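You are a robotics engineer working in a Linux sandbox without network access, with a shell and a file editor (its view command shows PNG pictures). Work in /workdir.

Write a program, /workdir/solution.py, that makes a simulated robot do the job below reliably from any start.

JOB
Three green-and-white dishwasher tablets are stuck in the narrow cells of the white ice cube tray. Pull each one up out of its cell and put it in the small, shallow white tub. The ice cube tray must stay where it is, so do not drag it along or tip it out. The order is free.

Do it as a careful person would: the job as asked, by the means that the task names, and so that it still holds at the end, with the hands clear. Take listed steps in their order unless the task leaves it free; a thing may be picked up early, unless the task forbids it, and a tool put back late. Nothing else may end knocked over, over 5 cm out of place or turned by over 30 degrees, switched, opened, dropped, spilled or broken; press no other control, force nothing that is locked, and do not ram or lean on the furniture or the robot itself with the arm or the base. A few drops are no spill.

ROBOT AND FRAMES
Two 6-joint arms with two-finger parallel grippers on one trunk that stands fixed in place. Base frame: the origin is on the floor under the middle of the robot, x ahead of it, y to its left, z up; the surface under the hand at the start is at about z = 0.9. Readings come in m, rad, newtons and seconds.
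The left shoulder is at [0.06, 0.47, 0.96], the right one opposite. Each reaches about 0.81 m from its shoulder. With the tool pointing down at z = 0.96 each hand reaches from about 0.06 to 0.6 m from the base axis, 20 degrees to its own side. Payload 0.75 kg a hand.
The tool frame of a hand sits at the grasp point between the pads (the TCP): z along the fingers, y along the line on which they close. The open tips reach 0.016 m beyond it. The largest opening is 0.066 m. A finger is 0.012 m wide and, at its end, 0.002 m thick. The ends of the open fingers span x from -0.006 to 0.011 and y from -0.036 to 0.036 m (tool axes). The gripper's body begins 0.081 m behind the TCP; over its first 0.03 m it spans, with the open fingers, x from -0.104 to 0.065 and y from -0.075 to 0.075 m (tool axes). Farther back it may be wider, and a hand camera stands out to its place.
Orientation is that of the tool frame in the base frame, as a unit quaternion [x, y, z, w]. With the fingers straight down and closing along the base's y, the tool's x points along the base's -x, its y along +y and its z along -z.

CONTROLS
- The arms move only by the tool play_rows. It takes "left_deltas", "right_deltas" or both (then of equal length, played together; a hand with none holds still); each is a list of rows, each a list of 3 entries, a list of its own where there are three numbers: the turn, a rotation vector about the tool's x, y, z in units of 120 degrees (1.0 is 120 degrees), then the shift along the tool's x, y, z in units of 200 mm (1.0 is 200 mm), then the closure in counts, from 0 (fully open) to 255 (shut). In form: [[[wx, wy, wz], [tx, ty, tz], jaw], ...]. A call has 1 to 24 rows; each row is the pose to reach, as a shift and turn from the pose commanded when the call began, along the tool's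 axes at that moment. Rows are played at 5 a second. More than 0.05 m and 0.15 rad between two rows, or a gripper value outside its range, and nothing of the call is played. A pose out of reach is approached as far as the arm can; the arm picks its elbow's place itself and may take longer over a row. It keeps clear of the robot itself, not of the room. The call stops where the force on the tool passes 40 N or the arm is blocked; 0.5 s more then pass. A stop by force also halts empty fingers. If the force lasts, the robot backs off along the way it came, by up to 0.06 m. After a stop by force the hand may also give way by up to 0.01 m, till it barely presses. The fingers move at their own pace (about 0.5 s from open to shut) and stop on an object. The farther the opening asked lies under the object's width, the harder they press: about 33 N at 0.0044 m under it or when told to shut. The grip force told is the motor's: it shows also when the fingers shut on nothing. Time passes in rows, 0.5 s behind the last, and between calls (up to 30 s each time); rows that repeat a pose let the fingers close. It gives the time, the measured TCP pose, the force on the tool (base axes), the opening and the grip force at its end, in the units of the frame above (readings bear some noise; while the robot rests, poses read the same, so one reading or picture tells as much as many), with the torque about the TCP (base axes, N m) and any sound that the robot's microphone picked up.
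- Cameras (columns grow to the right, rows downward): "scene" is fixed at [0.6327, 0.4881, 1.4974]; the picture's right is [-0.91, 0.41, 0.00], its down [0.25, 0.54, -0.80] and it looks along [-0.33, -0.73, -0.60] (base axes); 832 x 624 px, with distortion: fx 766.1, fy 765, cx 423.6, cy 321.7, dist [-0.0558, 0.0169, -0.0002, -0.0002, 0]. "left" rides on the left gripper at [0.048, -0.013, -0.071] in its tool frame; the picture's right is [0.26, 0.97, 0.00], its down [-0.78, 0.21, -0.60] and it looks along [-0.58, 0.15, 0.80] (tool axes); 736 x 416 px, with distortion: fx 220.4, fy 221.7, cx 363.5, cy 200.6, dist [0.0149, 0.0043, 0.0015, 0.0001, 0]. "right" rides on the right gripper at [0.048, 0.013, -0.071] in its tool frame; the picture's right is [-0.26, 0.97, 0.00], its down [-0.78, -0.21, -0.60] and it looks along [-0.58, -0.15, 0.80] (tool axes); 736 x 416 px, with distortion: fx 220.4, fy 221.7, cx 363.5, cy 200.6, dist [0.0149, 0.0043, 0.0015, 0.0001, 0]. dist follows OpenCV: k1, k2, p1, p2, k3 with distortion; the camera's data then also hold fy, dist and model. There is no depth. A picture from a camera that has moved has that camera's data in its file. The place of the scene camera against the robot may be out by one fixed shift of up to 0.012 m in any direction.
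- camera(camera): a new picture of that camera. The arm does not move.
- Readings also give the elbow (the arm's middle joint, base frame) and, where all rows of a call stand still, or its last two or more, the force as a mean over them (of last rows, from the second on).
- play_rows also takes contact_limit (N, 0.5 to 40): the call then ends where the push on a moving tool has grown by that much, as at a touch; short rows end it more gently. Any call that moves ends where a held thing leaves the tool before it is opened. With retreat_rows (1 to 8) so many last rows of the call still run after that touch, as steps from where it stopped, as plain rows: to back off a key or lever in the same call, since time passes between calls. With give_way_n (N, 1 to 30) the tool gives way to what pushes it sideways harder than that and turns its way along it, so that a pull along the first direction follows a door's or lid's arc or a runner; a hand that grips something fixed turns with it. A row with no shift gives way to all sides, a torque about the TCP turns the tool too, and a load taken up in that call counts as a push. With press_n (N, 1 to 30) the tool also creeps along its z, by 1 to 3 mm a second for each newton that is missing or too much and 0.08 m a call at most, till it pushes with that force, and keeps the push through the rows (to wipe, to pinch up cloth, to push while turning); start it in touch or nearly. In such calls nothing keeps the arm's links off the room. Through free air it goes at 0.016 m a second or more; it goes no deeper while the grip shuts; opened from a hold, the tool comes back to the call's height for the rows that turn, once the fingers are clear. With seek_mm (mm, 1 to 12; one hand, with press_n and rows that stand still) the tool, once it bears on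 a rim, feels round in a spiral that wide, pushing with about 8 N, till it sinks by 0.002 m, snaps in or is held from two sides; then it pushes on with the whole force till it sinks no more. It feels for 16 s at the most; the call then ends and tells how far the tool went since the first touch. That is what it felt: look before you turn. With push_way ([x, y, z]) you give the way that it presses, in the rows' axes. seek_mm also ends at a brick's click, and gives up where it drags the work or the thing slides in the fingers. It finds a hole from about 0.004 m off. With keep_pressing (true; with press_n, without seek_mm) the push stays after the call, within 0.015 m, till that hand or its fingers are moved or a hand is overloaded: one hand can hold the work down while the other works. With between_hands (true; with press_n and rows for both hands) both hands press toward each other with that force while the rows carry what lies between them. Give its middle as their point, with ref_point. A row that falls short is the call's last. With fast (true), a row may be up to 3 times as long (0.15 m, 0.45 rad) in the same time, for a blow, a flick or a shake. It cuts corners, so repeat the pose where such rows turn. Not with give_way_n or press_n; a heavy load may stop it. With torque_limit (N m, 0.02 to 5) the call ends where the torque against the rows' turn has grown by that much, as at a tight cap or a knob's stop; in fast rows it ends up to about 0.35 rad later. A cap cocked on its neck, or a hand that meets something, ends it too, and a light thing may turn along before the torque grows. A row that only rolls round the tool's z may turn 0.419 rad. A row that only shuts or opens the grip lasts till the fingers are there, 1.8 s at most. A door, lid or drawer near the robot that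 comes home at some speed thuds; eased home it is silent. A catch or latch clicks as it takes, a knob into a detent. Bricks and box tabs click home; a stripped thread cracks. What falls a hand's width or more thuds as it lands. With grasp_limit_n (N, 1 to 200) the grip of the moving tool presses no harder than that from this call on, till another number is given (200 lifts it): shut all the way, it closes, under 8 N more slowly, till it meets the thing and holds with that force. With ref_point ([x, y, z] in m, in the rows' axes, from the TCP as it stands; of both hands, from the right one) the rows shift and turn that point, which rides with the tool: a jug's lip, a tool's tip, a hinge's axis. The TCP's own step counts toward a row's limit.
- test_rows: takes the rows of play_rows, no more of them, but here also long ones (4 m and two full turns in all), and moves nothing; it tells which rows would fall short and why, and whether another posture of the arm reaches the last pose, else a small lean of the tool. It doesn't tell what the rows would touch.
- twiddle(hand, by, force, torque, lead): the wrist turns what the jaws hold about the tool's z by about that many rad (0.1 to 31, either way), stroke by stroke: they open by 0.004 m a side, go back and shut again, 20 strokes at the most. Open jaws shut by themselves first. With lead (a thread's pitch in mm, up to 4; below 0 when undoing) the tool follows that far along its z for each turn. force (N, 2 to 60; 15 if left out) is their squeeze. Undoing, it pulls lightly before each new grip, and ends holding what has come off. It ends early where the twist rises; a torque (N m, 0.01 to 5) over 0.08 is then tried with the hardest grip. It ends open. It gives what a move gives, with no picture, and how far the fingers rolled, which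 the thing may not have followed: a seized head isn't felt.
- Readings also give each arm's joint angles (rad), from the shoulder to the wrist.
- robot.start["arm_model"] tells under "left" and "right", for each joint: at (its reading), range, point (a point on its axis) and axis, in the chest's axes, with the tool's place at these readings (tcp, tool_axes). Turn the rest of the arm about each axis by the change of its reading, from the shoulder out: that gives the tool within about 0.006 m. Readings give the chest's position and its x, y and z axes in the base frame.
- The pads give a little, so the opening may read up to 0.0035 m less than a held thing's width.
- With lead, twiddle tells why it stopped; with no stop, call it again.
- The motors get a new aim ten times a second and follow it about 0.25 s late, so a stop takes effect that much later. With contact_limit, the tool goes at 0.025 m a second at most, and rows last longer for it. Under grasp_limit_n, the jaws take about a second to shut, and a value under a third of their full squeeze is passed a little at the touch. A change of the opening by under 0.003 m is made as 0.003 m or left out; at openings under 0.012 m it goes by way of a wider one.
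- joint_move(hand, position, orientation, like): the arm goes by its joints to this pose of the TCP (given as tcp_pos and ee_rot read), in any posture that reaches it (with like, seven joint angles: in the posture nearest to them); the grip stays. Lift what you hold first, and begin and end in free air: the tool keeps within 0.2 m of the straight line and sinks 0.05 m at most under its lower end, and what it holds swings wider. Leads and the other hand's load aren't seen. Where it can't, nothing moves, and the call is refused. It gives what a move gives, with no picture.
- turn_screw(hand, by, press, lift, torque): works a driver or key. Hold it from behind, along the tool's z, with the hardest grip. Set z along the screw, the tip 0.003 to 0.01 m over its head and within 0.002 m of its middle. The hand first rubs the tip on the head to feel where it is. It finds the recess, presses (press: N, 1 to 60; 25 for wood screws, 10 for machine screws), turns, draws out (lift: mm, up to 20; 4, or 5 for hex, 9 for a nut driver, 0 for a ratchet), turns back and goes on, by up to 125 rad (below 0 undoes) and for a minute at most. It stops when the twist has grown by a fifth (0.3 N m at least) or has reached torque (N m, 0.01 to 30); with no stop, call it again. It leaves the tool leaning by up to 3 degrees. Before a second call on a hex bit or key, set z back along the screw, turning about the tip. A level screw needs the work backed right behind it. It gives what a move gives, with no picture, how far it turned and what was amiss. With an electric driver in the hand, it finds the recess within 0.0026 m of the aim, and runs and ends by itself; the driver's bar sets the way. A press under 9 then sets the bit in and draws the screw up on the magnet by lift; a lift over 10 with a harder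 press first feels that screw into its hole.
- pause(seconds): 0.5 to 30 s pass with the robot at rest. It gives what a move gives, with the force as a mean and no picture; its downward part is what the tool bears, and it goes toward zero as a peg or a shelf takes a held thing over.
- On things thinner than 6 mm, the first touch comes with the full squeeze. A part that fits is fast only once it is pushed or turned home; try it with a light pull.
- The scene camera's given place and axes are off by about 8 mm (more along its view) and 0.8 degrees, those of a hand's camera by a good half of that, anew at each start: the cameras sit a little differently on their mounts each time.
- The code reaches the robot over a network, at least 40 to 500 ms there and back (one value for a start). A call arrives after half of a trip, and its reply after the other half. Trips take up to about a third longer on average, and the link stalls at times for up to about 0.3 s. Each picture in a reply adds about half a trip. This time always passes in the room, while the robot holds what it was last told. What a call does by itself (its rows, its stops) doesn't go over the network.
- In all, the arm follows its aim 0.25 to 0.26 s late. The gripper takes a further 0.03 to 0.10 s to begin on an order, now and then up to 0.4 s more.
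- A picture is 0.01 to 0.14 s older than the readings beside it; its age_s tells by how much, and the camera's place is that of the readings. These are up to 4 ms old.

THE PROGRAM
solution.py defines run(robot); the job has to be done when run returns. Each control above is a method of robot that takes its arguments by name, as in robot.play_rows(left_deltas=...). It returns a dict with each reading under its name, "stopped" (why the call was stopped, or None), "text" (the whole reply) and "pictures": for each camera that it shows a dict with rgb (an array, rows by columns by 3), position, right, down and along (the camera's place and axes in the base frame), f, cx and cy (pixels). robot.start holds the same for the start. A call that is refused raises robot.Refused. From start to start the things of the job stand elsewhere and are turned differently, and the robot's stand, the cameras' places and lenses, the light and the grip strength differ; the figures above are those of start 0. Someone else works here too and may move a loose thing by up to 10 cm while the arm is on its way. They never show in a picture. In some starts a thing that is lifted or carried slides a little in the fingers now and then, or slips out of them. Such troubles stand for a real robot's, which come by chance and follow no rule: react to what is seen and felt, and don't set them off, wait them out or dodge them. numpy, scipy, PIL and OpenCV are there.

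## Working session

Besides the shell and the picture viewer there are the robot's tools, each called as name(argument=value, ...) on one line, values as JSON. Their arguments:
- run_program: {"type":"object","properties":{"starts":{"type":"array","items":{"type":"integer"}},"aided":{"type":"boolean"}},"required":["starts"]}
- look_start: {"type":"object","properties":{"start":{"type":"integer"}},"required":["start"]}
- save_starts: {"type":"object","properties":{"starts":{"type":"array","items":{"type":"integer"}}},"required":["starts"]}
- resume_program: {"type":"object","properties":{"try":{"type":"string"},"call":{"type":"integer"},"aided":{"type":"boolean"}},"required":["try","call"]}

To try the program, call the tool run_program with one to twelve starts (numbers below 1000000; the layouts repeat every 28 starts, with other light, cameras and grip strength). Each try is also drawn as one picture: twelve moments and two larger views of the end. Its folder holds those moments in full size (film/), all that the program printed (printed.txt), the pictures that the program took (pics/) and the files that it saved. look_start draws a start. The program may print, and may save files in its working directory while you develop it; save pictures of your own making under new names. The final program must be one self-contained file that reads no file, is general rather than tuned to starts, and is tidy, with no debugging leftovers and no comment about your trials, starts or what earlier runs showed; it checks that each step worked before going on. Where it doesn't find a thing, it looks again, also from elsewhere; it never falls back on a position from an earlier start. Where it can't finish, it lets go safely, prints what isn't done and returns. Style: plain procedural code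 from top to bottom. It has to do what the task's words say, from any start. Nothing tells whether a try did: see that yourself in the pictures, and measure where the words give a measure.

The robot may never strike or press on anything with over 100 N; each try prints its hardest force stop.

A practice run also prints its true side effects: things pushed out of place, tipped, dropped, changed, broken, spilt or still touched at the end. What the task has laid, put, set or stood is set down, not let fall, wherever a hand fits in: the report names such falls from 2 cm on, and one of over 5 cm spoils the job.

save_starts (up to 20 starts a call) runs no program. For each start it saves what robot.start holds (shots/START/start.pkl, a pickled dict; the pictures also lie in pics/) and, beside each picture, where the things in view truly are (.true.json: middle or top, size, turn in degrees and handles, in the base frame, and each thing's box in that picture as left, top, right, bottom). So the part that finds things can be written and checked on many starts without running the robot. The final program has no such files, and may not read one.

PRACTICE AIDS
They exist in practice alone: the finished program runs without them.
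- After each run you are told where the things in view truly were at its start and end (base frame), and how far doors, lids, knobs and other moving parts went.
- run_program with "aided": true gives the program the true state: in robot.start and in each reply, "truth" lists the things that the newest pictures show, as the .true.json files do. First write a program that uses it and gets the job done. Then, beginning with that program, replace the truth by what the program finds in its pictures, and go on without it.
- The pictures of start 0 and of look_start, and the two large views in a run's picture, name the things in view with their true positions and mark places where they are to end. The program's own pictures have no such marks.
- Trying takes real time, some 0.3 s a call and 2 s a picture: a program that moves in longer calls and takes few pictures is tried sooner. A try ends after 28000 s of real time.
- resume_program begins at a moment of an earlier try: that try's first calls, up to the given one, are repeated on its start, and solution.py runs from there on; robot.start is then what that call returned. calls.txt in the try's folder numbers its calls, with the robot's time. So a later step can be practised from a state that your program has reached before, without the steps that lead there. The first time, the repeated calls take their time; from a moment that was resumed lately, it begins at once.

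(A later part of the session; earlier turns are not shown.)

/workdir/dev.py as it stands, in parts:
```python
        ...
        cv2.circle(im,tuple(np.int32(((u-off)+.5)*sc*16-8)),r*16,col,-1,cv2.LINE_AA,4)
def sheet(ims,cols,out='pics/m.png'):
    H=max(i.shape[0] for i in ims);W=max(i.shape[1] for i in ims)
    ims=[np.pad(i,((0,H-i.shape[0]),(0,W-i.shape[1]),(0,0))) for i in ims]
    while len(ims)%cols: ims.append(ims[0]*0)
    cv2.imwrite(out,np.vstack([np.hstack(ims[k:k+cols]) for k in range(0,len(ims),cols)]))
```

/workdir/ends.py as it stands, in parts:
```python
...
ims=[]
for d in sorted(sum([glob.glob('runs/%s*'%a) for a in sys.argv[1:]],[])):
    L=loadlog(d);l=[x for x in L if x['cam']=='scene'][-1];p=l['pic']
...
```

run_program(starts=[1008,1009,1010,1011,1012,1013,1014,1015,1016,1017,1018,1019])

```text
start 1008: the program ran to its end; ended at 240 s after 240 calls; force stops 0; side effects: none; picture: runs/024_start1008/film.png
truly, at the start (base frame, m): dishwasher tablet middle [0.367, -0.041, 0.922], turned -103.0 degrees; tablet tub middle [0.542, 0.056, 0.917], turned -7.0 degrees; dishwasher tablet middle [0.334, -0.103, 0.922], turned -103.0 degrees; dishwasher tablet middle [0.3, -0.165, 0.922], turned -68.0 degrees; ice cube tray middle [0.347, -0.116, 0.916], turned -118.0 degrees; egg cup middle [0.37, 0.25, 0.931], turned -90.0 degrees; hob power key middle [0.304, -0.42, 0.906], slid to -0.0 (shut 0.0, open 0.002); hob minus key middle [0.304, -0.46, 0.906], slid to -0.0 (shut 0.0, open 0.002); hob plus key middle [0.304, -0.5, 0.906], slid to -0.0 (shut 0.0, open 0.002); kettle switch middle [0.64, 0.166, 0.938], turned to -0.0 degrees (shut 0.0, open 14.0); hob one zone key middle [0.304, -0.56, 0.906], slid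 to -0.0 (shut 0.0, open 0.002); kettle lid middle [0.628, 0.284, 1.078], turned -104.0 degrees; kettle middle [0.631, 0.294, 1.039], turned -104.0 degrees; top narrow drawer middle [0.487, -0.034, 0.739], slid to 0.0 (shut 0.0, open 0.4); saucepan lid middle [0.685, -0.335, 1.021], turned -115.0 degrees
truly, at the end (base frame, m): dishwasher tablet middle [0.509, 0.038, 0.917], turned -133.0 degrees; tablet tub middle [0.542, 0.056, 0.917], turned -7.0 degrees; dishwasher tablet middle [0.56, 0.03, 0.917], turned -134.0 degrees; dishwasher tablet middle [0.53, 0.031, 0.917], turned -134.0 degrees; ice cube tray middle [0.344, -0.119, 0.916], turned -118.0 degrees; egg cup middle [0.37, 0.25, 0.931], turned -90.0 degrees; hob power key middle [0.304, -0.42, 0.906], slid to -0.0 (shut 0.0, open 0.002); hob minus key middle [0.304, -0.46, 0.906], slid to -0.0 (shut 0.0, open 0.002); hob plus key middle [0.304, -0.5, 0.906], slid to -0.0 (shut 0.0, open 0.002); cream dishwasher programme dial middle [0.257, 0.305, 0.739], turned to 90.0 degrees (shut 0.0, open 135.0); hob one zone key middle [0.304, -0.56, 0.906], slid to -0.0 (shut 0.0, open 0.002)
truly, parts that move: hob power key slides from 0 (shut) to 2 (open) mm: -0 at the start, -0 to -0 on the way, -0 at the end; hob minus key slides from 0 (shut) to 2 (open) mm: -0 at the start, -0 to -0 on the way, -0 at the end; hob plus key slides from 0 (shut) to 2 (open) mm: -0 at the start, -0 to -0 on the way, -0 at the end; kettle switch turns from 0 (shut) to 14 (open) degrees: -0 at the start, -0 to -0 on the way, -0 at the end; hob one zone key slides from 0 (shut) to 2 (open) mm: -0 at the start, -0 to -0 on the way, -0 at the end; top narrow drawer slides from 0 (shut) to 400 (open) mm: 0 at the start, 0 to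 0 on the way, 0 at the end; cream dishwasher programme dial turns from 0 (shut) to 135 (open) degrees: 90 at the start, 90 to 90 on the way, 90 at the end; second narrow drawer slides from 0 (shut) to 400 (open) mm: 0 at the start, 0 to 0 on the way, 0 at the end
All three tablets are in the tub.

start 1009: the program ran to its end; ended at 240 s after 244 calls; force stops 0; side effects: none; picture: runs/024_start1009/film.png
truly, at the start (base frame, m): dishwasher tablet middle [0.424, -0.157, 0.922], turned 82.0 degrees; tablet tub middle [0.581, -0.115, 0.917], turned 42.0 degrees; dishwasher tablet middle [0.402, -0.091, 0.922], turned 82.0 degrees; dishwasher tablet middle [0.38, -0.023, 0.922], turned 79.0 degrees; ice cube tray middle [0.383, -0.091, 0.916], turned 108.0 degrees; egg cup middle [0.37, 0.25, 0.931], turned -90.0 degrees; kettle lid middle [0.628, 0.284, 1.078], turned -104.0 degrees; kettle middle [0.63, 0.294, 1.039], turned -104.0 degrees; hob power key middle [0.304, -0.42, 0.906], slid to -0.0 (shut 0.0, open 0.002); hob minus key middle [0.304, -0.46, 0.906], slid to -0.0 (shut 0.0, open 0.002); kettle base middle [0.628, 0.284, 0.911], turned -104.0 degrees; hob plus key middle [0.304, -0.5, 0.906], slid to -0.0 (shut 0.0, open 0.002); saucepan lid middle [0.685, -0.335, 1.021], turned -115.0 degrees; kettle switch middle [0.64, 0.166, 0.938], turned to -0.0 degrees (shut 0.0, open 14.0); hob one zone key middle [0.304, -0.56, 0.906], slid to -0.0 (shut 0.0, open 0.002); saucepan middle [0.65, -0.41, 0.955], turned -115.0 degrees
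truly, at the end (base frame, m): dishwasher tablet middle [0.623, -0.108, 0.922], turned 140.0 degrees; tablet tub middle [0.581, -0.115, 0.917], turned 42.0 degrees; dishwasher tablet middle [0.559, -0.11, 0.922], turned 121.0 degrees; dishwasher tablet middle [0.581, -0.144, 0.922], turned 121.0 degrees; ice cube tray middle [0.382, -0.092, 0.916], turned 108.0 degrees; egg cup middle [0.37, 0.25, 0.931], turned -90.0 degrees; hob power key middle [0.304, -0.42, 0.906], slid to -0.0 (shut 0.0, open 0.002); hob minus key middle [0.304, -0.46, 0.906], slid to -0.0 (shut 0.0, open 0.002); hob plus key middle [0.304, -0.5, 0.906], slid to -0.0 (shut 0.0, open 0.002); cream dishwasher programme dial middle [0.257, 0.305, 0.739], turned to 90.0 degrees (shut 0.0, open 135.0); hob one zone key middle [0.304, -0.56, 0.906], slid to -0.0 (shut 0.0, open 0.002)
truly, parts that move: hob power key slides from 0 (shut) to 2 (open) mm: -0 at the start, -0 to -0 on the way, -0 at the end; hob minus key slides from 0 (shut) to 2 (open) mm: -0 at the start, -0 to -0 on the way, -0 at the end; hob plus key slides from 0 (shut) to 2 (open) mm: -0 at the start, -0 to -0 on the way, -0 at the end; kettle switch turns from 0 (shut) to 14 (open) degrees: -0 at the start, -0 to -0 on the way, -0 at the end; hob one zone key slides from 0 (shut) to 2 (open) mm: -0 at the start, -0 to -0 on the way, -0 at the end; top narrow drawer slides from 0 (shut) to 400 (open) mm: 0 at the start, 0 to 0 on the way, 0 at the end; cream dishwasher programme dial turns from 0 (shut) to 135 (open) degrees: 90 at the start, 90 to 90 on the way, 90 at the end
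All three tablets are in the tub.

start 1010: the program ran to its end; ended at 235 s after 245 calls; force stops 0; side effects: none; picture: runs/024_start1010/film.png
truly, at the start (base frame, m): dishwasher tablet middle [0.325, -0.108, 0.922], turned 8.0 degrees; tablet tub middle [0.563, -0.029, 0.917], turned -86.0 degrees; dishwasher tablet middle [0.374, -0.057, 0.922], turned -14.0 degrees; dishwasher tablet middle [0.422, -0.007, 0.922], turned 8.0 degrees; ice cube tray middle [0.364, -0.041, 0.916], turned 46.0 degrees; egg cup middle [0.37, 0.25, 0.931], turned -90.0 degrees; hob power key middle [0.304, -0.42, 0.906], slid to -0.0 (shut 0.0, open 0.002); hob minus key middle [0.304, -0.46, 0.906], slid to -0.0 (shut 0.0, open 0.002); hob plus key middle [0.304, -0.5, 0.906], slid to -0.0 (shut 0.0, open 0.002); kettle switch middle [0.64, 0.166, 0.938], turned to -0.0 degrees (shut 0.0, open 14.0); kettle lid middle [0.628, 0.284, 1.078], turned -104.0 degrees; saucepan lid middle [0.685, -0.335, 1.021], turned -115.0 degrees; hob one zone key middle [0.304, -0.56, 0.906], slid to -0.0 (shut 0.0, open 0.002); kettle middle [0.631, 0.294, 1.039], turned -104.0 degrees; saucepan middle [0.65, -0.41, 0.955], turned -115.0 degrees; top narrow drawer middle [0.487, -0.034, 0.739], slid to 0.0 (shut 0.0, open 0.4)
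truly, at the end (base frame, m): dishwasher tablet middle [0.537, -0.012, 0.917], turned -141.0 degrees; tablet tub middle [0.563, -0.029, 0.917], turned -86.0 degrees; dishwasher tablet middle [0.586, -0.044, 0.922], turned -41.0 degrees; dishwasher tablet middle [0.579, -0.009, 0.922], turned 45.0 degrees; ice cube tray middle [0.363, -0.041, 0.916], turned 46.0 degrees; egg cup middle [0.37, 0.25, 0.931], turned -90.0 degrees; hob power key middle [0.304, -0.42, 0.906], slid to -0.0 (shut 0.0, open 0.002); hob minus key middle [0.304, -0.46, 0.906], slid to -0.0 (shut 0.0, open 0.002); hob plus key middle [0.304, -0.5, 0.906], slid to -0.0 (shut 0.0, open 0.002); cream dishwasher programme dial middle [0.257, 0.305, 0.739], turned to 90.0 degrees (shut 0.0, open 135.0); hob one zone key middle [0.304, -0.56, 0.906], slid to -0.0 (shut 0.0, open 0.002)
truly, parts that move: hob power key slides from 0 (shut) to 2 (open) mm: -0 at the start, -0 to -0 on the way, -0 at the end; hob minus key slides from 0 (shut) to 2 (open) mm: -0 at the start, -0 to -0 on the way, -0 at the end; hob plus key slides from 0 (shut) to 2 (open) mm: -0 at the start, -0 to -0 on the way, -0 at the end; kettle switch turns from 0 (shut) to 14 (open) degrees: -0 at the start, -0 to -0 on the way, -0 at the end; hob one zone key slides from 0 (shut) to 2 (open) mm: -0 at the start, -0 to -0 on the way, -0 at the end; top narrow drawer slides from 0 (shut) to 400 (open) mm: 0 at the start, 0 to 0 on the way, 0 at the end; cream dishwasher programme dial turns from 0 (shut) to 135 (open) degrees: 90 at the start, 90 to 90 on the way, 90 at the end; second narrow drawer slides from 0 (shut) to 400 (open) mm: 0 at the start, 0 to 0 on the way, 0 at the end
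All three tablets are in the tub.

start 1011: the program ran to its end; ended at 337 s after 244 calls; force stops 0; side effects: none; picture: runs/024_start1011/film.png
truly, at the start (base frame, m): dishwasher tablet middle [0.308, -0.134, 0.922], turned 22.0 degrees; tablet tub middle [0.541, -0.072, 0.917], turned -174.0 degrees; dishwasher tablet middle [0.35, -0.075, 0.922], turned 29.0 degrees; dishwasher tablet middle [0.39, -0.021, 0.922], turned 21.0 degrees; ice cube tray middle [0.337, -0.062, 0.916], turned 54.0 degrees; egg cup middle [0.37, 0.25, 0.931], turned -90.0 degrees; hob power key middle [0.304, -0.42, 0.906], slid to -0.0 (shut 0.0, open 0.002); hob minus key middle [0.304, -0.46, 0.906], slid to -0.0 (shut 0.0, open 0.002); hob plus key middle [0.304, -0.5, 0.906], slid to -0.0 (shut 0.0, open 0.002); hob one zone key middle [0.304, -0.56, 0.906], slid to -0.0 (shut 0.0, open 0.002); kettle switch middle [0.64, 0.166, 0.938], turned to -0.0 degrees (shut 0.0, open 14.0); kettle lid middle [0.628, 0.284, 1.078], turned -104.0 degrees; saucepan lid middle [0.685, -0.335, 1.021], turned -115.0 degrees; kettle middle [0.631, 0.294, 1.039], turned -104.0 degrees; top narrow drawer middle [0.487, -0.034, 0.739], slid to 0.0 (shut 0.0, open 0.4); hob two zone key middle [0.304, -0.6, 0.906], slid to -0.0 (shut 0.0, open 0.002)
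truly, at the end (base frame, m): dishwasher tablet middle [0.572, -0.077, 0.922], turned 130.0 degrees; tablet tub middle [0.541, -0.072, 0.917], turned -174.0 degrees; dishwasher tablet middle [0.524, -0.059, 0.922], turned 132.0 degrees; dishwasher tablet middle [0.529, -0.085, 0.922], turned 38.0 degrees; ice cube tray middle [0.337, -0.063, 0.916], turned 54.0 degrees; egg cup middle [0.37, 0.25, 0.931], turned -90.0 degrees; hob power key middle [0.304, -0.42, 0.906], slid to -0.0 (shut 0.0, open 0.002); hob minus key middle [0.304, -0.46, 0.906], slid to -0.0 (shut 0.0, open 0.002); hob plus key middle [0.304, -0.5, 0.906], slid to -0.0 (shut 0.0, open 0.002); cream dishwasher programme dial middle [0.257, 0.305, 0.739], turned to 90.0 degrees (shut 0.0, open 135.0); hob one zone key middle [0.304, -0.56, 0.906], slid to -0.0 (shut 0.0, open 0.002)
truly, parts that move: hob power key slides from 0 (shut) to 2 (open) mm: -0 at the start, -0 to -0 on the way, -0 at the end; hob minus key slides from 0 (shut) to 2 (open) mm: -0 at the start, -0 to -0 on the way, -0 at the end; hob plus key slides from 0 (shut) to 2 (open) mm: -0 at the start, -0 to -0 on the way, -0 at the end; hob one zone key slides from 0 (shut) to 2 (open) mm: -0 at the start, -0 to -0 on the way, -0 at the end; kettle switch turns from 0 (shut) to 14 (open) degrees: -0 at the start, -0 to -0 on the way, -0 at the end; top narrow drawer slides from 0 (shut) to 400 (open) mm: 0 at the start, 0 to 0 on the way, 0 at the end; hob two zone key slides from 0 (shut) to 2 (open) mm: -0 at the start, -0 to -0 on the way, -0 at the end; cream dishwasher programme dial turns from 0 (shut) to 135 (open) degrees: 90 at the start, 90 to 90 on the way, 90 at the end
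All three tablets are in the tub.

start 1012: the program ran to its end; ended at 213 s after 232 calls; force stops 0; side effects: none; picture: runs/024_start1012/film.png
truly, at the start (base frame, m): dishwasher tablet middle [0.388, 0.062, 0.922], turned -121.0 degrees; tablet tub middle [0.586, -0.096, 0.917], turned -156.0 degrees; dishwasher tablet middle [0.383, -0.008, 0.922], turned -121.0 degrees; dishwasher tablet middle [0.377, -0.079, 0.922], turned -124.0 degrees; ice cube tray middle [0.4, -0.015, 0.916], turned -94.0 degrees; egg cup middle [0.37, 0.2, 0.931], turned -90.0 degrees; hob power key middle [0.304, -0.47, 0.906], slid to -0.0 (shut 0.0, open 0.002); hob minus key middle [0.304, -0.51, 0.906], slid to -0.0 (shut 0.0, open 0.002); kettle lid middle [0.628, 0.234, 1.078], turned -104.0 degrees; kettle middle [0.631, 0.244, 1.039], turned -104.0 degrees; kettle switch middle [0.64, 0.116, 0.938], turned to -0.0 degrees (shut 0.0, open 14.0); hob plus key middle [0.304, -0.55, 0.906], slid to -0.0 (shut 0.0, open 0.002); cream dishwasher programme dial middle [0.257, 0.255, 0.739], turned to 90.0 degrees (shut 0.0, open 135.0); kettle base middle [0.628, 0.234, 0.911], turned -104.0 degrees; top narrow drawer middle [0.487, -0.084, 0.739], slid to 0.0 (shut 0.0, open 0.4); saucepan lid middle [0.685, -0.385, 1.021], turned -115.0 degrees
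truly, at the end (base frame, m): dishwasher tablet middle [0.602, -0.072, 0.922], turned 173.0 degrees; tablet tub middle [0.586, -0.096, 0.917], turned -156.0 degrees; dishwasher tablet middle [0.617, -0.097, 0.922], turned -43.0 degrees; dishwasher tablet middle [0.559, -0.088, 0.922], turned -43.0 degrees; ice cube tray middle [0.399, -0.017, 0.916], turned -94.0 degrees; egg cup middle [0.37, 0.2, 0.931], turned -90.0 degrees; hob power key middle [0.304, -0.47, 0.906], slid to -0.0 (shut 0.0, open 0.002); cream dishwasher programme dial middle [0.257, 0.255, 0.739], turned to 90.0 degrees (shut 0.0, open 135.0); hob minus key middle [0.304, -0.51, 0.906], slid to -0.0 (shut 0.0, open 0.002); hob plus key middle [0.304, -0.55, 0.906], slid to -0.0 (shut 0.0, open 0.002)
truly, parts that move: hob power key slides from 0 (shut) to 2 (open) mm: -0 at the start, -0 to -0 on the way, -0 at the end; hob minus key slides from 0 (shut) to 2 (open) mm: -0 at the start, -0 to -0 on the way, -0 at the end; kettle switch turns from 0 (shut) to 14 (open) degrees: -0 at the start, -0 to -0 on the way, -0 at the end; hob plus key slides from 0 (shut) to 2 (open) mm: -0 at the start, -0 to -0 on the way, -0 at the end; cream dishwasher programme dial turns from 0 (shut) to 135 (open) degrees: 90 at the start, 90 to 90 on the way, 90 at the end; top narrow drawer slides from 0 (shut) to 400 (open) mm: 0 at the start, 0 to 0 on the way, 0 at the end; second narrow drawer slides from 0 (shut) to 400 (open) mm: 0 at the start, 0 to 0 on the way, 0 at the end
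All three tablets are in the tub.

start 1013: the program ran to its end; ended at 253 s after 252 calls; force stops 0; side effects: none; picture: runs/024_start1013/film.png
truly, at the start (base frame, m): dishwasher tablet middle [0.37, -0.112, 0.922], turned 58.0 degrees; tablet tub middle [0.567, 0.024, 0.917], turned -32.0 degrees; dishwasher tablet middle [0.349, -0.046, 0.922], turned 58.0 degrees; dishwasher tablet middle [0.328, 0.022, 0.922], turned 59.0 degrees; ice cube tray middle [0.33, -0.046, 0.916], turned 108.0 degrees; egg cup middle [0.37, 0.25, 0.931], turned -90.0 degrees; hob power key middle [0.304, -0.42, 0.906], slid to -0.0 (shut 0.0, open 0.002); hob minus key middle [0.304, -0.46, 0.906], slid to -0.0 (shut 0.0, open 0.002); hob plus key middle [0.304, -0.5, 0.906], slid to -0.0 (shut 0.0, open 0.002); kettle lid middle [0.628, 0.284, 1.078], turned -104.0 degrees; kettle switch middle [0.64, 0.166, 0.938], turned to -0.0 degrees (shut 0.0, open 14.0); kettle middle [0.63, 0.294, 1.039], turned -104.0 degrees; saucepan lid middle [0.685, -0.335, 1.021], turned -115.0 degrees; hob one zone key middle [0.304, -0.56, 0.906], slid to -0.0 (shut 0.0, open 0.002); saucepan middle [0.65, -0.41, 0.955], turned -115.0 degrees; top narrow drawer middle [0.487, -0.034, 0.739], slid to 0.0 (shut 0.0, open 0.4)
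truly, at the end (base frame, m): dishwasher tablet middle [0.577, 0.017, 0.917], turned -135.0 degrees; tablet tub middle [0.569, 0.022, 0.917], turned -32.0 degrees; dishwasher tablet middle [0.587, -0.015, 0.917], turned -135.0 degrees; dishwasher tablet middle [0.53, 0.028, 0.917], turned 139.0 degrees; ice cube tray middle [0.327, -0.045, 0.916], turned 108.0 degrees; egg cup middle [0.37, 0.25, 0.931], turned -90.0 degrees; hob power key middle [0.304, -0.42, 0.906], slid to -0.0 (shut 0.0, open 0.002); hob minus key middle [0.304, -0.46, 0.906], slid to -0.0 (shut 0.0, open 0.002); hob plus key middle [0.304, -0.5, 0.906], slid to -0.0 (shut 0.0, open 0.002); cream dishwasher programme dial middle [0.257, 0.305, 0.739], turned to 90.0 degrees (shut 0.0, open 135.0); hob one zone key middle [0.304, -0.56, 0.906], slid to -0.0 (shut 0.0, open 0.002)
truly, parts that move: hob power key slides from 0 (shut) to 2 (open) mm: -0 at the start, -0 to -0 on the way, -0 at the end; hob minus key slides from 0 (shut) to 2 (open) mm: -0 at the start, -0 to -0 on the way, -0 at the end; hob plus key slides from 0 (shut) to 2 (open) mm: -0 at the start, -0 to -0 on the way, -0 at the end; kettle switch turns from 0 (shut) to 14 (open) degrees: -0 at the start, -0 to -0 on the way, -0 at the end; hob one zone key slides from 0 (shut) to 2 (open) mm: -0 at the start, -0 to -0 on the way, -0 at the end; top narrow drawer slides from 0 (shut) to 400 (open) mm: 0 at the start, 0 to 0 on the way, 0 at the end; second narrow drawer slides from 0 (shut) to 400 (open) mm: 0 at the start, 0 to 0 on the way, 0 at the end; cream dishwasher programme dial turns from 0 (shut) to 135 (open) degrees: 90 at the start, 90 to 90 on the way, 90 at the end
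All three tablets are in the tub.

start 1014: the program ran to its end; ended at 296 s after 257 calls; force stops 0; side effects: none; picture: runs/024_start1014/film.png
truly, at the start (base frame, m): dishwasher tablet middle [0.303, -0.009, 0.922], turned -114.0 degrees; tablet tub middle [0.543, -0.006, 0.917], turned 165.0 degrees; dishwasher tablet middle [0.306, -0.079, 0.922], turned -114.0 degrees; dishwasher tablet middle [0.309, -0.15, 0.922], turned -117.0 degrees; ice cube tray middle [0.324, -0.084, 0.916], turned -87.0 degrees; egg cup middle [0.37, 0.2, 0.931], turned -90.0 degrees; hob power key middle [0.304, -0.47, 0.906], slid to -0.0 (shut 0.0, open 0.002); kettle lid middle [0.628, 0.234, 1.078], turned -104.0 degrees; kettle middle [0.631, 0.244, 1.039], turned -104.0 degrees; kettle switch middle [0.64, 0.116, 0.938], turned to -0.0 degrees (shut 0.0, open 14.0); hob minus key middle [0.304, -0.51, 0.906], slid to -0.0 (shut 0.0, open 0.002); kettle base middle [0.628, 0.234, 0.911], turned -104.0 degrees; top narrow drawer middle [0.487, -0.084, 0.739], slid to 0.0 (shut 0.0, open 0.4); hob plus key middle [0.304, -0.55, 0.906], slid to -0.0 (shut 0.0, open 0.002)
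truly, at the end (base frame, m): dishwasher tablet middle [0.531, 0.021, 0.922], turned -41.0 degrees; tablet tub middle [0.543, -0.006, 0.917], turned 165.0 degrees; dishwasher tablet middle [0.554, -0.035, 0.917], turned -135.0 degrees; dishwasher tablet middle [0.55, 0.0, 0.922], turned -70.0 degrees; ice cube tray middle [0.322, -0.088, 0.916], turned -88.0 degrees; egg cup middle [0.37, 0.2, 0.931], turned -90.0 degrees; hob power key middle [0.304, -0.47, 0.906], slid to -0.0 (shut 0.0, open 0.002); hob minus key middle [0.304, -0.51, 0.906], slid to -0.0 (shut 0.0, open 0.002); cream dishwasher programme dial middle [0.257, 0.255, 0.739], turned to 90.0 degrees (shut 0.0, open 135.0); hob plus key middle [0.304, -0.55, 0.906], slid to -0.0 (shut 0.0, open 0.002)
truly, parts that move: hob power key slides from 0 (shut) to 2 (open) mm: -0 at the start, -0 to -0 on the way, -0 at the end; kettle switch turns from 0 (shut) to 14 (open) degrees: -0 at the start, -0 to -0 on the way, -0 at the end; hob minus key slides from 0 (shut) to 2 (open) mm: -0 at the start, -0 to -0 on the way, -0 at the end; top narrow drawer slides from 0 (shut) to 400 (open) mm: 0 at the start, 0 to 0 on the way, 0 at the end; hob plus key slides from 0 (shut) to 2 (open) mm: -0 at the start, -0 to -0 on the way, -0 at the end; cream dishwasher programme dial turns from 0 (shut) to 135 (open) degrees: 90 at the start, 90 to 90 on the way, 90 at the end; second narrow drawer slides from 0 (shut) to 400 (open) mm: 0 at the start, 0 to 0 on the way, 0 at the end
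All three tablets are in the tub.

start 1015: the program ran to its end; ended at 248 s after 246 calls; force stops 0; side effects: none; picture: runs/024_start1015/film.png
truly, at the start (base frame, m): dishwasher tablet middle [0.317, 0.036, 0.922], turned -92.0 degrees; tablet tub middle [0.569, -0.098, 0.917], turned 157.0 degrees; dishwasher tablet middle [0.345, -0.028, 0.922], turned -92.0 degrees; dishwasher tablet middle [0.374, -0.093, 0.922], turned -95.0 degrees; ice cube tray middle [0.364, -0.026, 0.916], turned -66.0 degrees; egg cup middle [0.37, 0.25, 0.931], turned -90.0 degrees; hob power key middle [0.304, -0.42, 0.906], slid to -0.0 (shut 0.0, open 0.002); hob minus key middle [0.304, -0.46, 0.906], slid to -0.0 (shut 0.0, open 0.002); hob plus key middle [0.304, -0.5, 0.906], slid to -0.0 (shut 0.0, open 0.002); kettle lid middle [0.628, 0.284, 1.078], turned -104.0 degrees; kettle switch middle [0.64, 0.166, 0.938], turned to -0.0 degrees (shut 0.0, open 14.0); kettle middle [0.631, 0.294, 1.039], turned -104.0 degrees; hob one zone key middle [0.304, -0.56, 0.906], slid to -0.0 (shut 0.0, open 0.002); saucepan lid middle [0.685, -0.335, 1.021], turned -115.0 degrees; top narrow drawer middle [0.487, -0.034, 0.739], slid to 0.0 (shut 0.0, open 0.4)
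truly, at the end (base frame, m): dishwasher tablet middle [0.547, -0.076, 0.922], turned -48.0 degrees; tablet tub middle [0.569, -0.098, 0.917], turned 157.0 degrees; dishwasher tablet middle [0.599, -0.11, 0.922], turned -43.0 degrees; dishwasher tablet middle [0.569, -0.096, 0.922], turned -47.0 degrees; ice cube tray middle [0.362, -0.028, 0.916], turned -66.0 degrees; egg cup middle [0.37, 0.25, 0.931], turned -90.0 degrees; hob power key middle [0.304, -0.42, 0.906], slid to -0.0 (shut 0.0, open 0.002); hob minus key middle [0.304, -0.46, 0.906], slid to -0.0 (shut 0.0, open 0.002); hob plus key middle [0.304, -0.5, 0.906], slid to -0.0 (shut 0.0, open 0.002); cream dishwasher programme dial middle [0.257, 0.305, 0.739], turned to 90.0 degrees (shut 0.0, open 135.0); hob one zone key middle [0.304, -0.56, 0.906], slid to -0.0 (shut 0.0, open 0.002)
truly, parts that move: hob power key slides from 0 (shut) to 2 (open) mm: -0 at the start, -0 to -0 on the way, -0 at the end; hob minus key slides from 0 (shut) to 2 (open) mm: -0 at the start, -0 to -0 on the way, -0 at the end; hob plus key slides from 0 (shut) to 2 (open) mm: -0 at the start, -0 to -0 on the way, -0 at the end; kettle switch turns from 0 (shut) to 14 (open) degrees: -0 at the start, -0 to -0 on the way, -0 at the end; hob one zone key slides from 0 (shut) to 2 (open) mm: -0 at the start, -0 to -0 on the way, -0 at the end; top narrow drawer slides from 0 (shut) to 400 (open) mm: 0 at the start, 0 to 0 on the way, 0 at the end; cream dishwasher programme dial turns from 0 (shut) to 135 (open) degrees: 90 at the start, 90 to 90 on the way, 90 at the end; second narrow drawer slides from 0 (shut) to 400 (open) mm: 0 at the start, 0 to 0 on the way, 0 at the end
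All three tablets are in the tub.

start 1016: the program ran to its end; ended at 258 s after 255 calls; force stops 0; side effects: none; picture: runs/024_start1016/film.png
truly, at the start (base frame, m): dishwasher tablet middle [0.421, -0.08, 0.922], turned 96.0 degrees; tablet tub middle [0.577, 0.03, 0.917], turned 16.0 degrees; dishwasher tablet middle [0.365, -0.036, 0.922], turned 96.0 degrees; dishwasher tablet middle [0.31, 0.008, 0.922], turned 112.0 degrees; ice cube tray middle [0.35, -0.047, 0.916], turned 142.0 degrees; egg cup middle [0.37, 0.2, 0.931], turned -90.0 degrees; kettle lid middle [0.628, 0.234, 1.078], turned -104.0 degrees; hob power key middle [0.304, -0.47, 0.906], slid to -0.0 (shut 0.0, open 0.002); kettle middle [0.631, 0.244, 1.039], turned -104.0 degrees; cream dishwasher programme dial middle [0.257, 0.255, 0.739], turned to 90.0 degrees (shut 0.0, open 135.0); hob minus key middle [0.304, -0.51, 0.906], slid to -0.0 (shut 0.0, open 0.002); kettle switch middle [0.64, 0.116, 0.938], turned to -0.0 degrees (shut 0.0, open 14.0); top narrow drawer middle [0.487, -0.084, 0.739], slid to 0.0 (shut 0.0, open 0.4)
truly, at the end (base frame, m): dishwasher tablet middle [0.551, 0.001, 0.917], turned -138.0 degrees; tablet tub middle [0.577, 0.03, 0.917], turned 16.0 degrees; dishwasher tablet middle [0.589, 0.013, 0.917], turned -137.0 degrees; dishwasher tablet middle [0.541, 0.019, 0.917], turned -137.0 degrees; ice cube tray middle [0.347, -0.046, 0.916], turned 142.0 degrees; egg cup middle [0.37, 0.2, 0.931], turned -90.0 degrees; hob power key middle [0.304, -0.47, 0.906], slid to -0.0 (shut 0.0, open 0.002); cream dishwasher programme dial middle [0.257, 0.255, 0.739], turned to 90.0 degrees (shut 0.0, open 135.0); hob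 minus key middle [0.304, -0.51, 0.906], slid to -0.0 (shut 0.0, open 0.002); hob plus key middle [0.304, -0.55, 0.906], slid to -0.0 (shut 0.0, open 0.002)
truly, parts that move: hob power key slides from 0 (shut) to 2 (open) mm: -0 at the start, -0 to -0 on the way, -0 at the end; cream dishwasher programme dial turns from 0 (shut) to 135 (open) degrees: 90 at the start, 90 to 90 on the way, 90 at the end; hob minus key slides from 0 (shut) to 2 (open) mm: -0 at the start, -0 to -0 on the way, -0 at the end; kettle switch turns from 0 (shut) to 14 (open) degrees: -0 at the start, -0 to -0 on the way, -0 at the end; top narrow drawer slides from 0 (shut) to 400 (open) mm: 0 at the start, 0 to 0 on the way, 0 at the end; hob plus key slides from 0 (shut) to 2 (open) mm: -0 at the start, -0 to -0 on the way, -0 at the end; second narrow drawer slides from 0 (shut) to 400 (open) mm: 0 at the start, 0 to 0 on the way, 0 at the end
All three tablets are in the tub.

start 1017: the program ran to its end; ended at 326 s after 240 calls; force stops 0; side effects: none; picture: runs/024_start1017/film.png
truly, at the start (base frame, m): dishwasher tablet middle [0.415, -0.136, 0.922], turned 65.0 degrees; tablet tub middle [0.543, 0.035, 0.917], turned 1.0 degrees; dishwasher tablet middle [0.414, -0.066, 0.922], turned 65.0 degrees; dishwasher tablet middle [0.413, 0.005, 0.922], turned 62.0 degrees; ice cube tray middle [0.396, -0.061, 0.916], turned 91.0 degrees; egg cup middle [0.37, 0.25, 0.931], turned -90.0 degrees; hob power key middle [0.304, -0.42, 0.906], slid to -0.0 (shut 0.0, open 0.002); hob minus key middle [0.304, -0.46, 0.906], slid to -0.0 (shut 0.0, open 0.002); hob plus key middle [0.304, -0.5, 0.906], slid to -0.0 (shut 0.0, open 0.002); kettle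 lid middle [0.628, 0.284, 1.078], turned -104.0 degrees; kettle switch middle [0.64, 0.166, 0.938], turned to -0.0 degrees (shut 0.0, open 14.0); saucepan lid middle [0.685, -0.335, 1.021], turned -115.0 degrees; kettle middle [0.63, 0.294, 1.039], turned -104.0 degrees; top narrow drawer middle [0.487, -0.034, 0.739], slid to 0.0 (shut 0.0, open 0.4); saucepan middle [0.65, -0.41, 0.955], turned -115.0 degrees; hob one zone key middle [0.304, -0.56, 0.906], slid to -0.0 (shut 0.0, open 0.002)
truly, at the end (base frame, m): dishwasher tablet middle [0.552, 0.012, 0.917], turned -133.0 degrees; tablet tub middle [0.543, 0.035, 0.917], turned 1.0 degrees; dishwasher tablet middle [0.509, 0.032, 0.917], turned -135.0 degrees; dishwasher tablet middle [0.528, 0.023, 0.922], turned 162.0 degrees; ice cube tray middle [0.397, -0.058, 0.916], turned 91.0 degrees; egg cup middle [0.37, 0.25, 0.931], turned -90.0 degrees; hob power key middle [0.304, -0.42, 0.906], slid to -0.0 (shut 0.0, open 0.002); hob minus key middle [0.304, -0.46, 0.906], slid to -0.0 (shut 0.0, open 0.002); hob plus key middle [0.304, -0.5, 0.906], slid to -0.0 (shut 0.0, open 0.002); cream dishwasher programme dial middle [0.257, 0.305, 0.739], turned to 90.0 degrees (shut 0.0, open 135.0); hob one zone key middle [0.304, -0.56, 0.906], slid to -0.0 (shut 0.0, open 0.002)
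truly, parts that move: hob power key slides from 0 (shut) to 2 (open) mm: -0 at the start, -0 to -0 on the way, -0 at the end; hob minus key slides from 0 (shut) to 2 (open) mm: -0 at the start, -0 to -0 on the way, -0 at the end; hob plus key slides from 0 (shut) to 2 (open) mm: -0 at the start, -0 to -0 on the way, -0 at the end; kettle switch turns from 0 (shut) to 14 (open) degrees: -0 at the start, -0 to -0 on the way, -0 at the end; top narrow drawer slides from 0 (shut) to 400 (open) mm: 0 at the start, 0 to 0 on the way, 0 at the end; hob one zone key slides from 0 (shut) to 2 (open) mm: -0 at the start, -0 to -0 on the way, -0 at the end; cream dishwasher programme dial turns from 0 (shut) to 135 (open) degrees: 90 at the start, 90 to 90 on the way, 90 at the end; second narrow drawer slides from 0 (shut) to 400 (open) mm: 0 at the start, 0 to 0 on the way, 0 at the end
All three tablets are in the tub.

start 1018: the program ran to its end; ended at 253 s after 239 calls; force stops 0; side effects: none; picture: runs/024_start1018/film.png
truly, at the start (base frame, m): dishwasher tablet middle [0.408, -0.092, 0.922], turned 78.0 degrees; tablet tub middle [0.588, 0.066, 0.917], turned -98.0 degrees; dishwasher tablet middle [0.391, -0.024, 0.922], turned 78.0 degrees; dishwasher tablet middle [0.373, 0.045, 0.922], turned 75.0 degrees; ice cube tray middle [0.372, -0.023, 0.916], turned 104.0 degrees; egg cup middle [0.37, 0.25, 0.931], turned -90.0 degrees; kettle lid middle [0.628, 0.284, 1.078], turned -104.0 degrees; kettle middle [0.631, 0.294, 1.039], turned -104.0 degrees; kettle switch middle [0.64, 0.166, 0.938], turned to -0.0 degrees (shut 0.0, open 14.0); hob power key middle [0.304, -0.42, 0.906], slid to -0.0 (shut 0.0, open 0.002); kettle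 base middle [0.628, 0.284, 0.911], turned -104.0 degrees; hob minus key middle [0.304, -0.46, 0.906], slid to -0.0 (shut 0.0, open 0.002)
truly, at the end (base frame, m): dishwasher tablet middle [0.593, 0.026, 0.917], turned -139.0 degrees; tablet tub middle [0.588, 0.066, 0.917], turned -98.0 degrees; dishwasher tablet middle [0.562, 0.034, 0.917], turned -135.0 degrees; dishwasher tablet middle [0.605, 0.087, 0.922], turned 49.0 degrees; ice cube tray middle [0.369, -0.019, 0.916], turned 105.0 degrees; egg cup middle [0.37, 0.25, 0.931], turned -90.0 degrees; hob power key middle [0.304, -0.42, 0.906], slid to -0.0 (shut 0.0, open 0.002); hob minus key middle [0.304, -0.46, 0.906], slid to -0.0 (shut 0.0, open 0.002); hob plus key middle [0.304, -0.5, 0.906], slid to -0.0 (shut 0.0, open 0.002); cream dishwasher programme dial middle [0.257, 0.305, 0.739], turned to 90.0 degrees (shut 0.0, open 135.0); hob one zone key middle [0.304, -0.56, 0.906], slid to -0.0 (shut 0.0, open 0.002)
truly, parts that move: kettle switch turns from 0 (shut) to 14 (open) degrees: -0 at the start, -0 to -0 on the way, -0 at the end; hob power key slides from 0 (shut) to 2 (open) mm: -0 at the start, -0 to -0 on the way, -0 at the end; hob minus key slides from 0 (shut) to 2 (open) mm: -0 at the start, -0 to -0 on the way, -0 at the end; hob plus key slides from 0 (shut) to 2 (open) mm: -0 at the start, -0 to -0 on the way, -0 at the end; hob one zone key slides from 0 (shut) to 2 (open) mm: -0 at the start, -0 to -0 on the way, -0 at the end; top narrow drawer slides from 0 (shut) to 400 (open) mm: 0 at the start, 0 to 0 on the way, 0 at the end; cream dishwasher programme dial turns from 0 (shut) to 135 (open) degrees: 90 at the start, 90 to 90 on the way, 90 at the end; second narrow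 drawer slides from 0 (shut) to 400 (open) mm: 0 at the start, 0 to 0 on the way, 0 at the end
All three tablets are in the tub.

start 1019: the program ran to its end; ended at 290 s after 234 calls; force stops 0; side effects: none; picture: runs/024_start1019/film.png
truly, at the start (base frame, m): dishwasher tablet middle [0.377, -0.092, 0.922], turned 63.0 degrees; tablet tub middle [0.565, -0.015, 0.917], turned 180.0 degrees; dishwasher tablet middle [0.348, -0.028, 0.922], turned 64.0 degrees; dishwasher tablet middle [0.319, 0.036, 0.922], turned 67.0 degrees; ice cube tray middle [0.33, -0.031, 0.916], turned 114.0 degrees; egg cup middle [0.37, 0.25, 0.931], turned -90.0 degrees; hob power key middle [0.304, -0.42, 0.906], slid to -0.0 (shut 0.0, open 0.002); hob minus key middle [0.304, -0.46, 0.906], slid to -0.0 (shut 0.0, open 0.002); hob plus key middle [0.304, -0.5, 0.906], slid to -0.0 (shut 0.0, open 0.002); kettle lid middle [0.628, 0.284, 1.078], turned -104.0 degrees; kettle middle [0.63, 0.294, 1.039], turned -104.0 degrees; kettle switch middle [0.64, 0.166, 0.938], turned to -0.0 degrees (shut 0.0, open 14.0); saucepan lid middle [0.685, -0.335, 1.021], turned -115.0 degrees; cream dishwasher programme dial middle [0.257, 0.305, 0.739], turned to 90.0 degrees (shut 0.0, open 135.0); hob one zone key middle [0.304, -0.56, 0.906], slid to -0.0 (shut 0.0, open 0.002); saucepan middle [0.65, -0.41, 0.955], turned -115.0 degrees
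truly, at the end (base frame, m): dishwasher tablet middle [0.565, -0.018, 0.922], turned 162.0 degrees; tablet tub middle [0.565, -0.015, 0.917], turned 180.0 degrees; dishwasher tablet middle [0.577, -0.04, 0.917], turned -140.0 degrees; dishwasher tablet middle [0.55, 0.002, 0.922], turned 134.0 degrees; ice cube tray middle [0.33, -0.031, 0.916], turned 114.0 degrees; egg cup middle [0.37, 0.25, 0.931], turned -90.0 degrees; hob power key middle [0.304, -0.42, 0.906], slid to -0.0 (shut 0.0, open 0.002); hob minus key middle [0.304, -0.46, 0.906], slid to -0.0 (shut 0.0, open 0.002); hob plus key middle [0.304, -0.5, 0.906], slid to -0.0 (shut 0.0, open 0.002); cream dishwasher programme dial middle [0.257, 0.305, 0.739], turned to 90.0 degrees (shut 0.0, open 135.0); hob one zone key middle [0.304, -0.56, 0.906], slid to -0.0 (shut 0.0, open 0.002)
truly, parts that move: hob power key slides from 0 (shut) to 2 (open) mm: -0 at the start, -0 to -0 on the way, -0 at the end; hob minus key slides from 0 (shut) to 2 (open) mm: -0 at the start, -0 to -0 on the way, -0 at the end; hob plus key slides from 0 (shut) to 2 (open) mm: -0 at the start, -0 to -0 on the way, -0 at the end; kettle switch turns from 0 (shut) to 14 (open) degrees: -0 at the start, -0 to -0 on the way, -0 at the end; cream dishwasher programme dial turns from 0 (shut) to 135 (open) degrees: 90 at the start, 90 to 90 on the way, 90 at the end; hob one zone key slides from 0 (shut) to 2 (open) mm: -0 at the start, -0 to -0 on the way, -0 at the end; top narrow drawer slides from 0 (shut) to 400 (open) mm: 0 at the start, 0 to 0 on the way, 0 at the end; second narrow drawer slides from 0 (shut) to 400 (open) mm: 0 at the start, 0 to 0 on the way, 0 at the end
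All three tablets are in the tub.
```

```bash
cd /workdir && cat > lastfilm.py <<'EOF'
"""python3 lastfilm.py RUNPREFIX...: the last film frame of each run, and signs of slips in calls.txt"""
import sys,glob,cv2,numpy as np
ims=[]
for d in sorted(sum([glob.glob('runs/%s*'%a) for a in sys.argv[1:]],[])):
    im=cv2.imread(sorted(glob.glob(d+'/film/*.png'))[-1]);h,w=im.shape[:2]
    im=cv2.resize(im,(480,360),interpolation=cv2.INTER_AREA);cv2.putText(im,d.split('start')[1],(4,22),0,.8,(0,0,255),2);ims.append(im)
    print(d,(h,w),'pics',len(glob.glob(d+'/pics/*.png')),open(d+'/printed.txt').read().strip())
while len(ims)%4: ims.append(ims[0]*0)
cv2.imwrite('pics/m.png',np.vstack([np.hstack(ims[k:k+4]) for k in range(0,len(ims),4)]))
EOF
python3 lastfilm.py 024; md5sum solution.py
```

```text
runs/024_start1008 (400, 640) pics 43 All three tablets are in the tub.
runs/024_start1009 (400, 640) pics 42 All three tablets are in the tub.
runs/024_start1010 (400, 640) pics 44 All three tablets are in the tub.
runs/024_start1011 (400, 640) pics 41 All three tablets are in the tub.
runs/024_start1012 (400, 640) pics 41 All three tablets are in the tub.
runs/024_start1013 (400, 640) pics 44 All three tablets are in the tub.
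runs/024_start1014 (400, 640) pics 44 All three tablets are in the tub.
runs/024_start1015 (400, 640) pics 42 All three tablets are in the tub.
runs/024_start1016 (400, 640) pics 42 All three tablets are in the tub.
runs/024_start1017 (400, 640) pics 45 All three tablets are in the tub.
runs/024_start1018 (400, 640) pics 42 All three tablets are in the tub.
runs/024_start1019 (400, 640) pics 41 All three tablets are in the tub.
eecb5022ec01ea339402b59077bf62d4  solution.py
```

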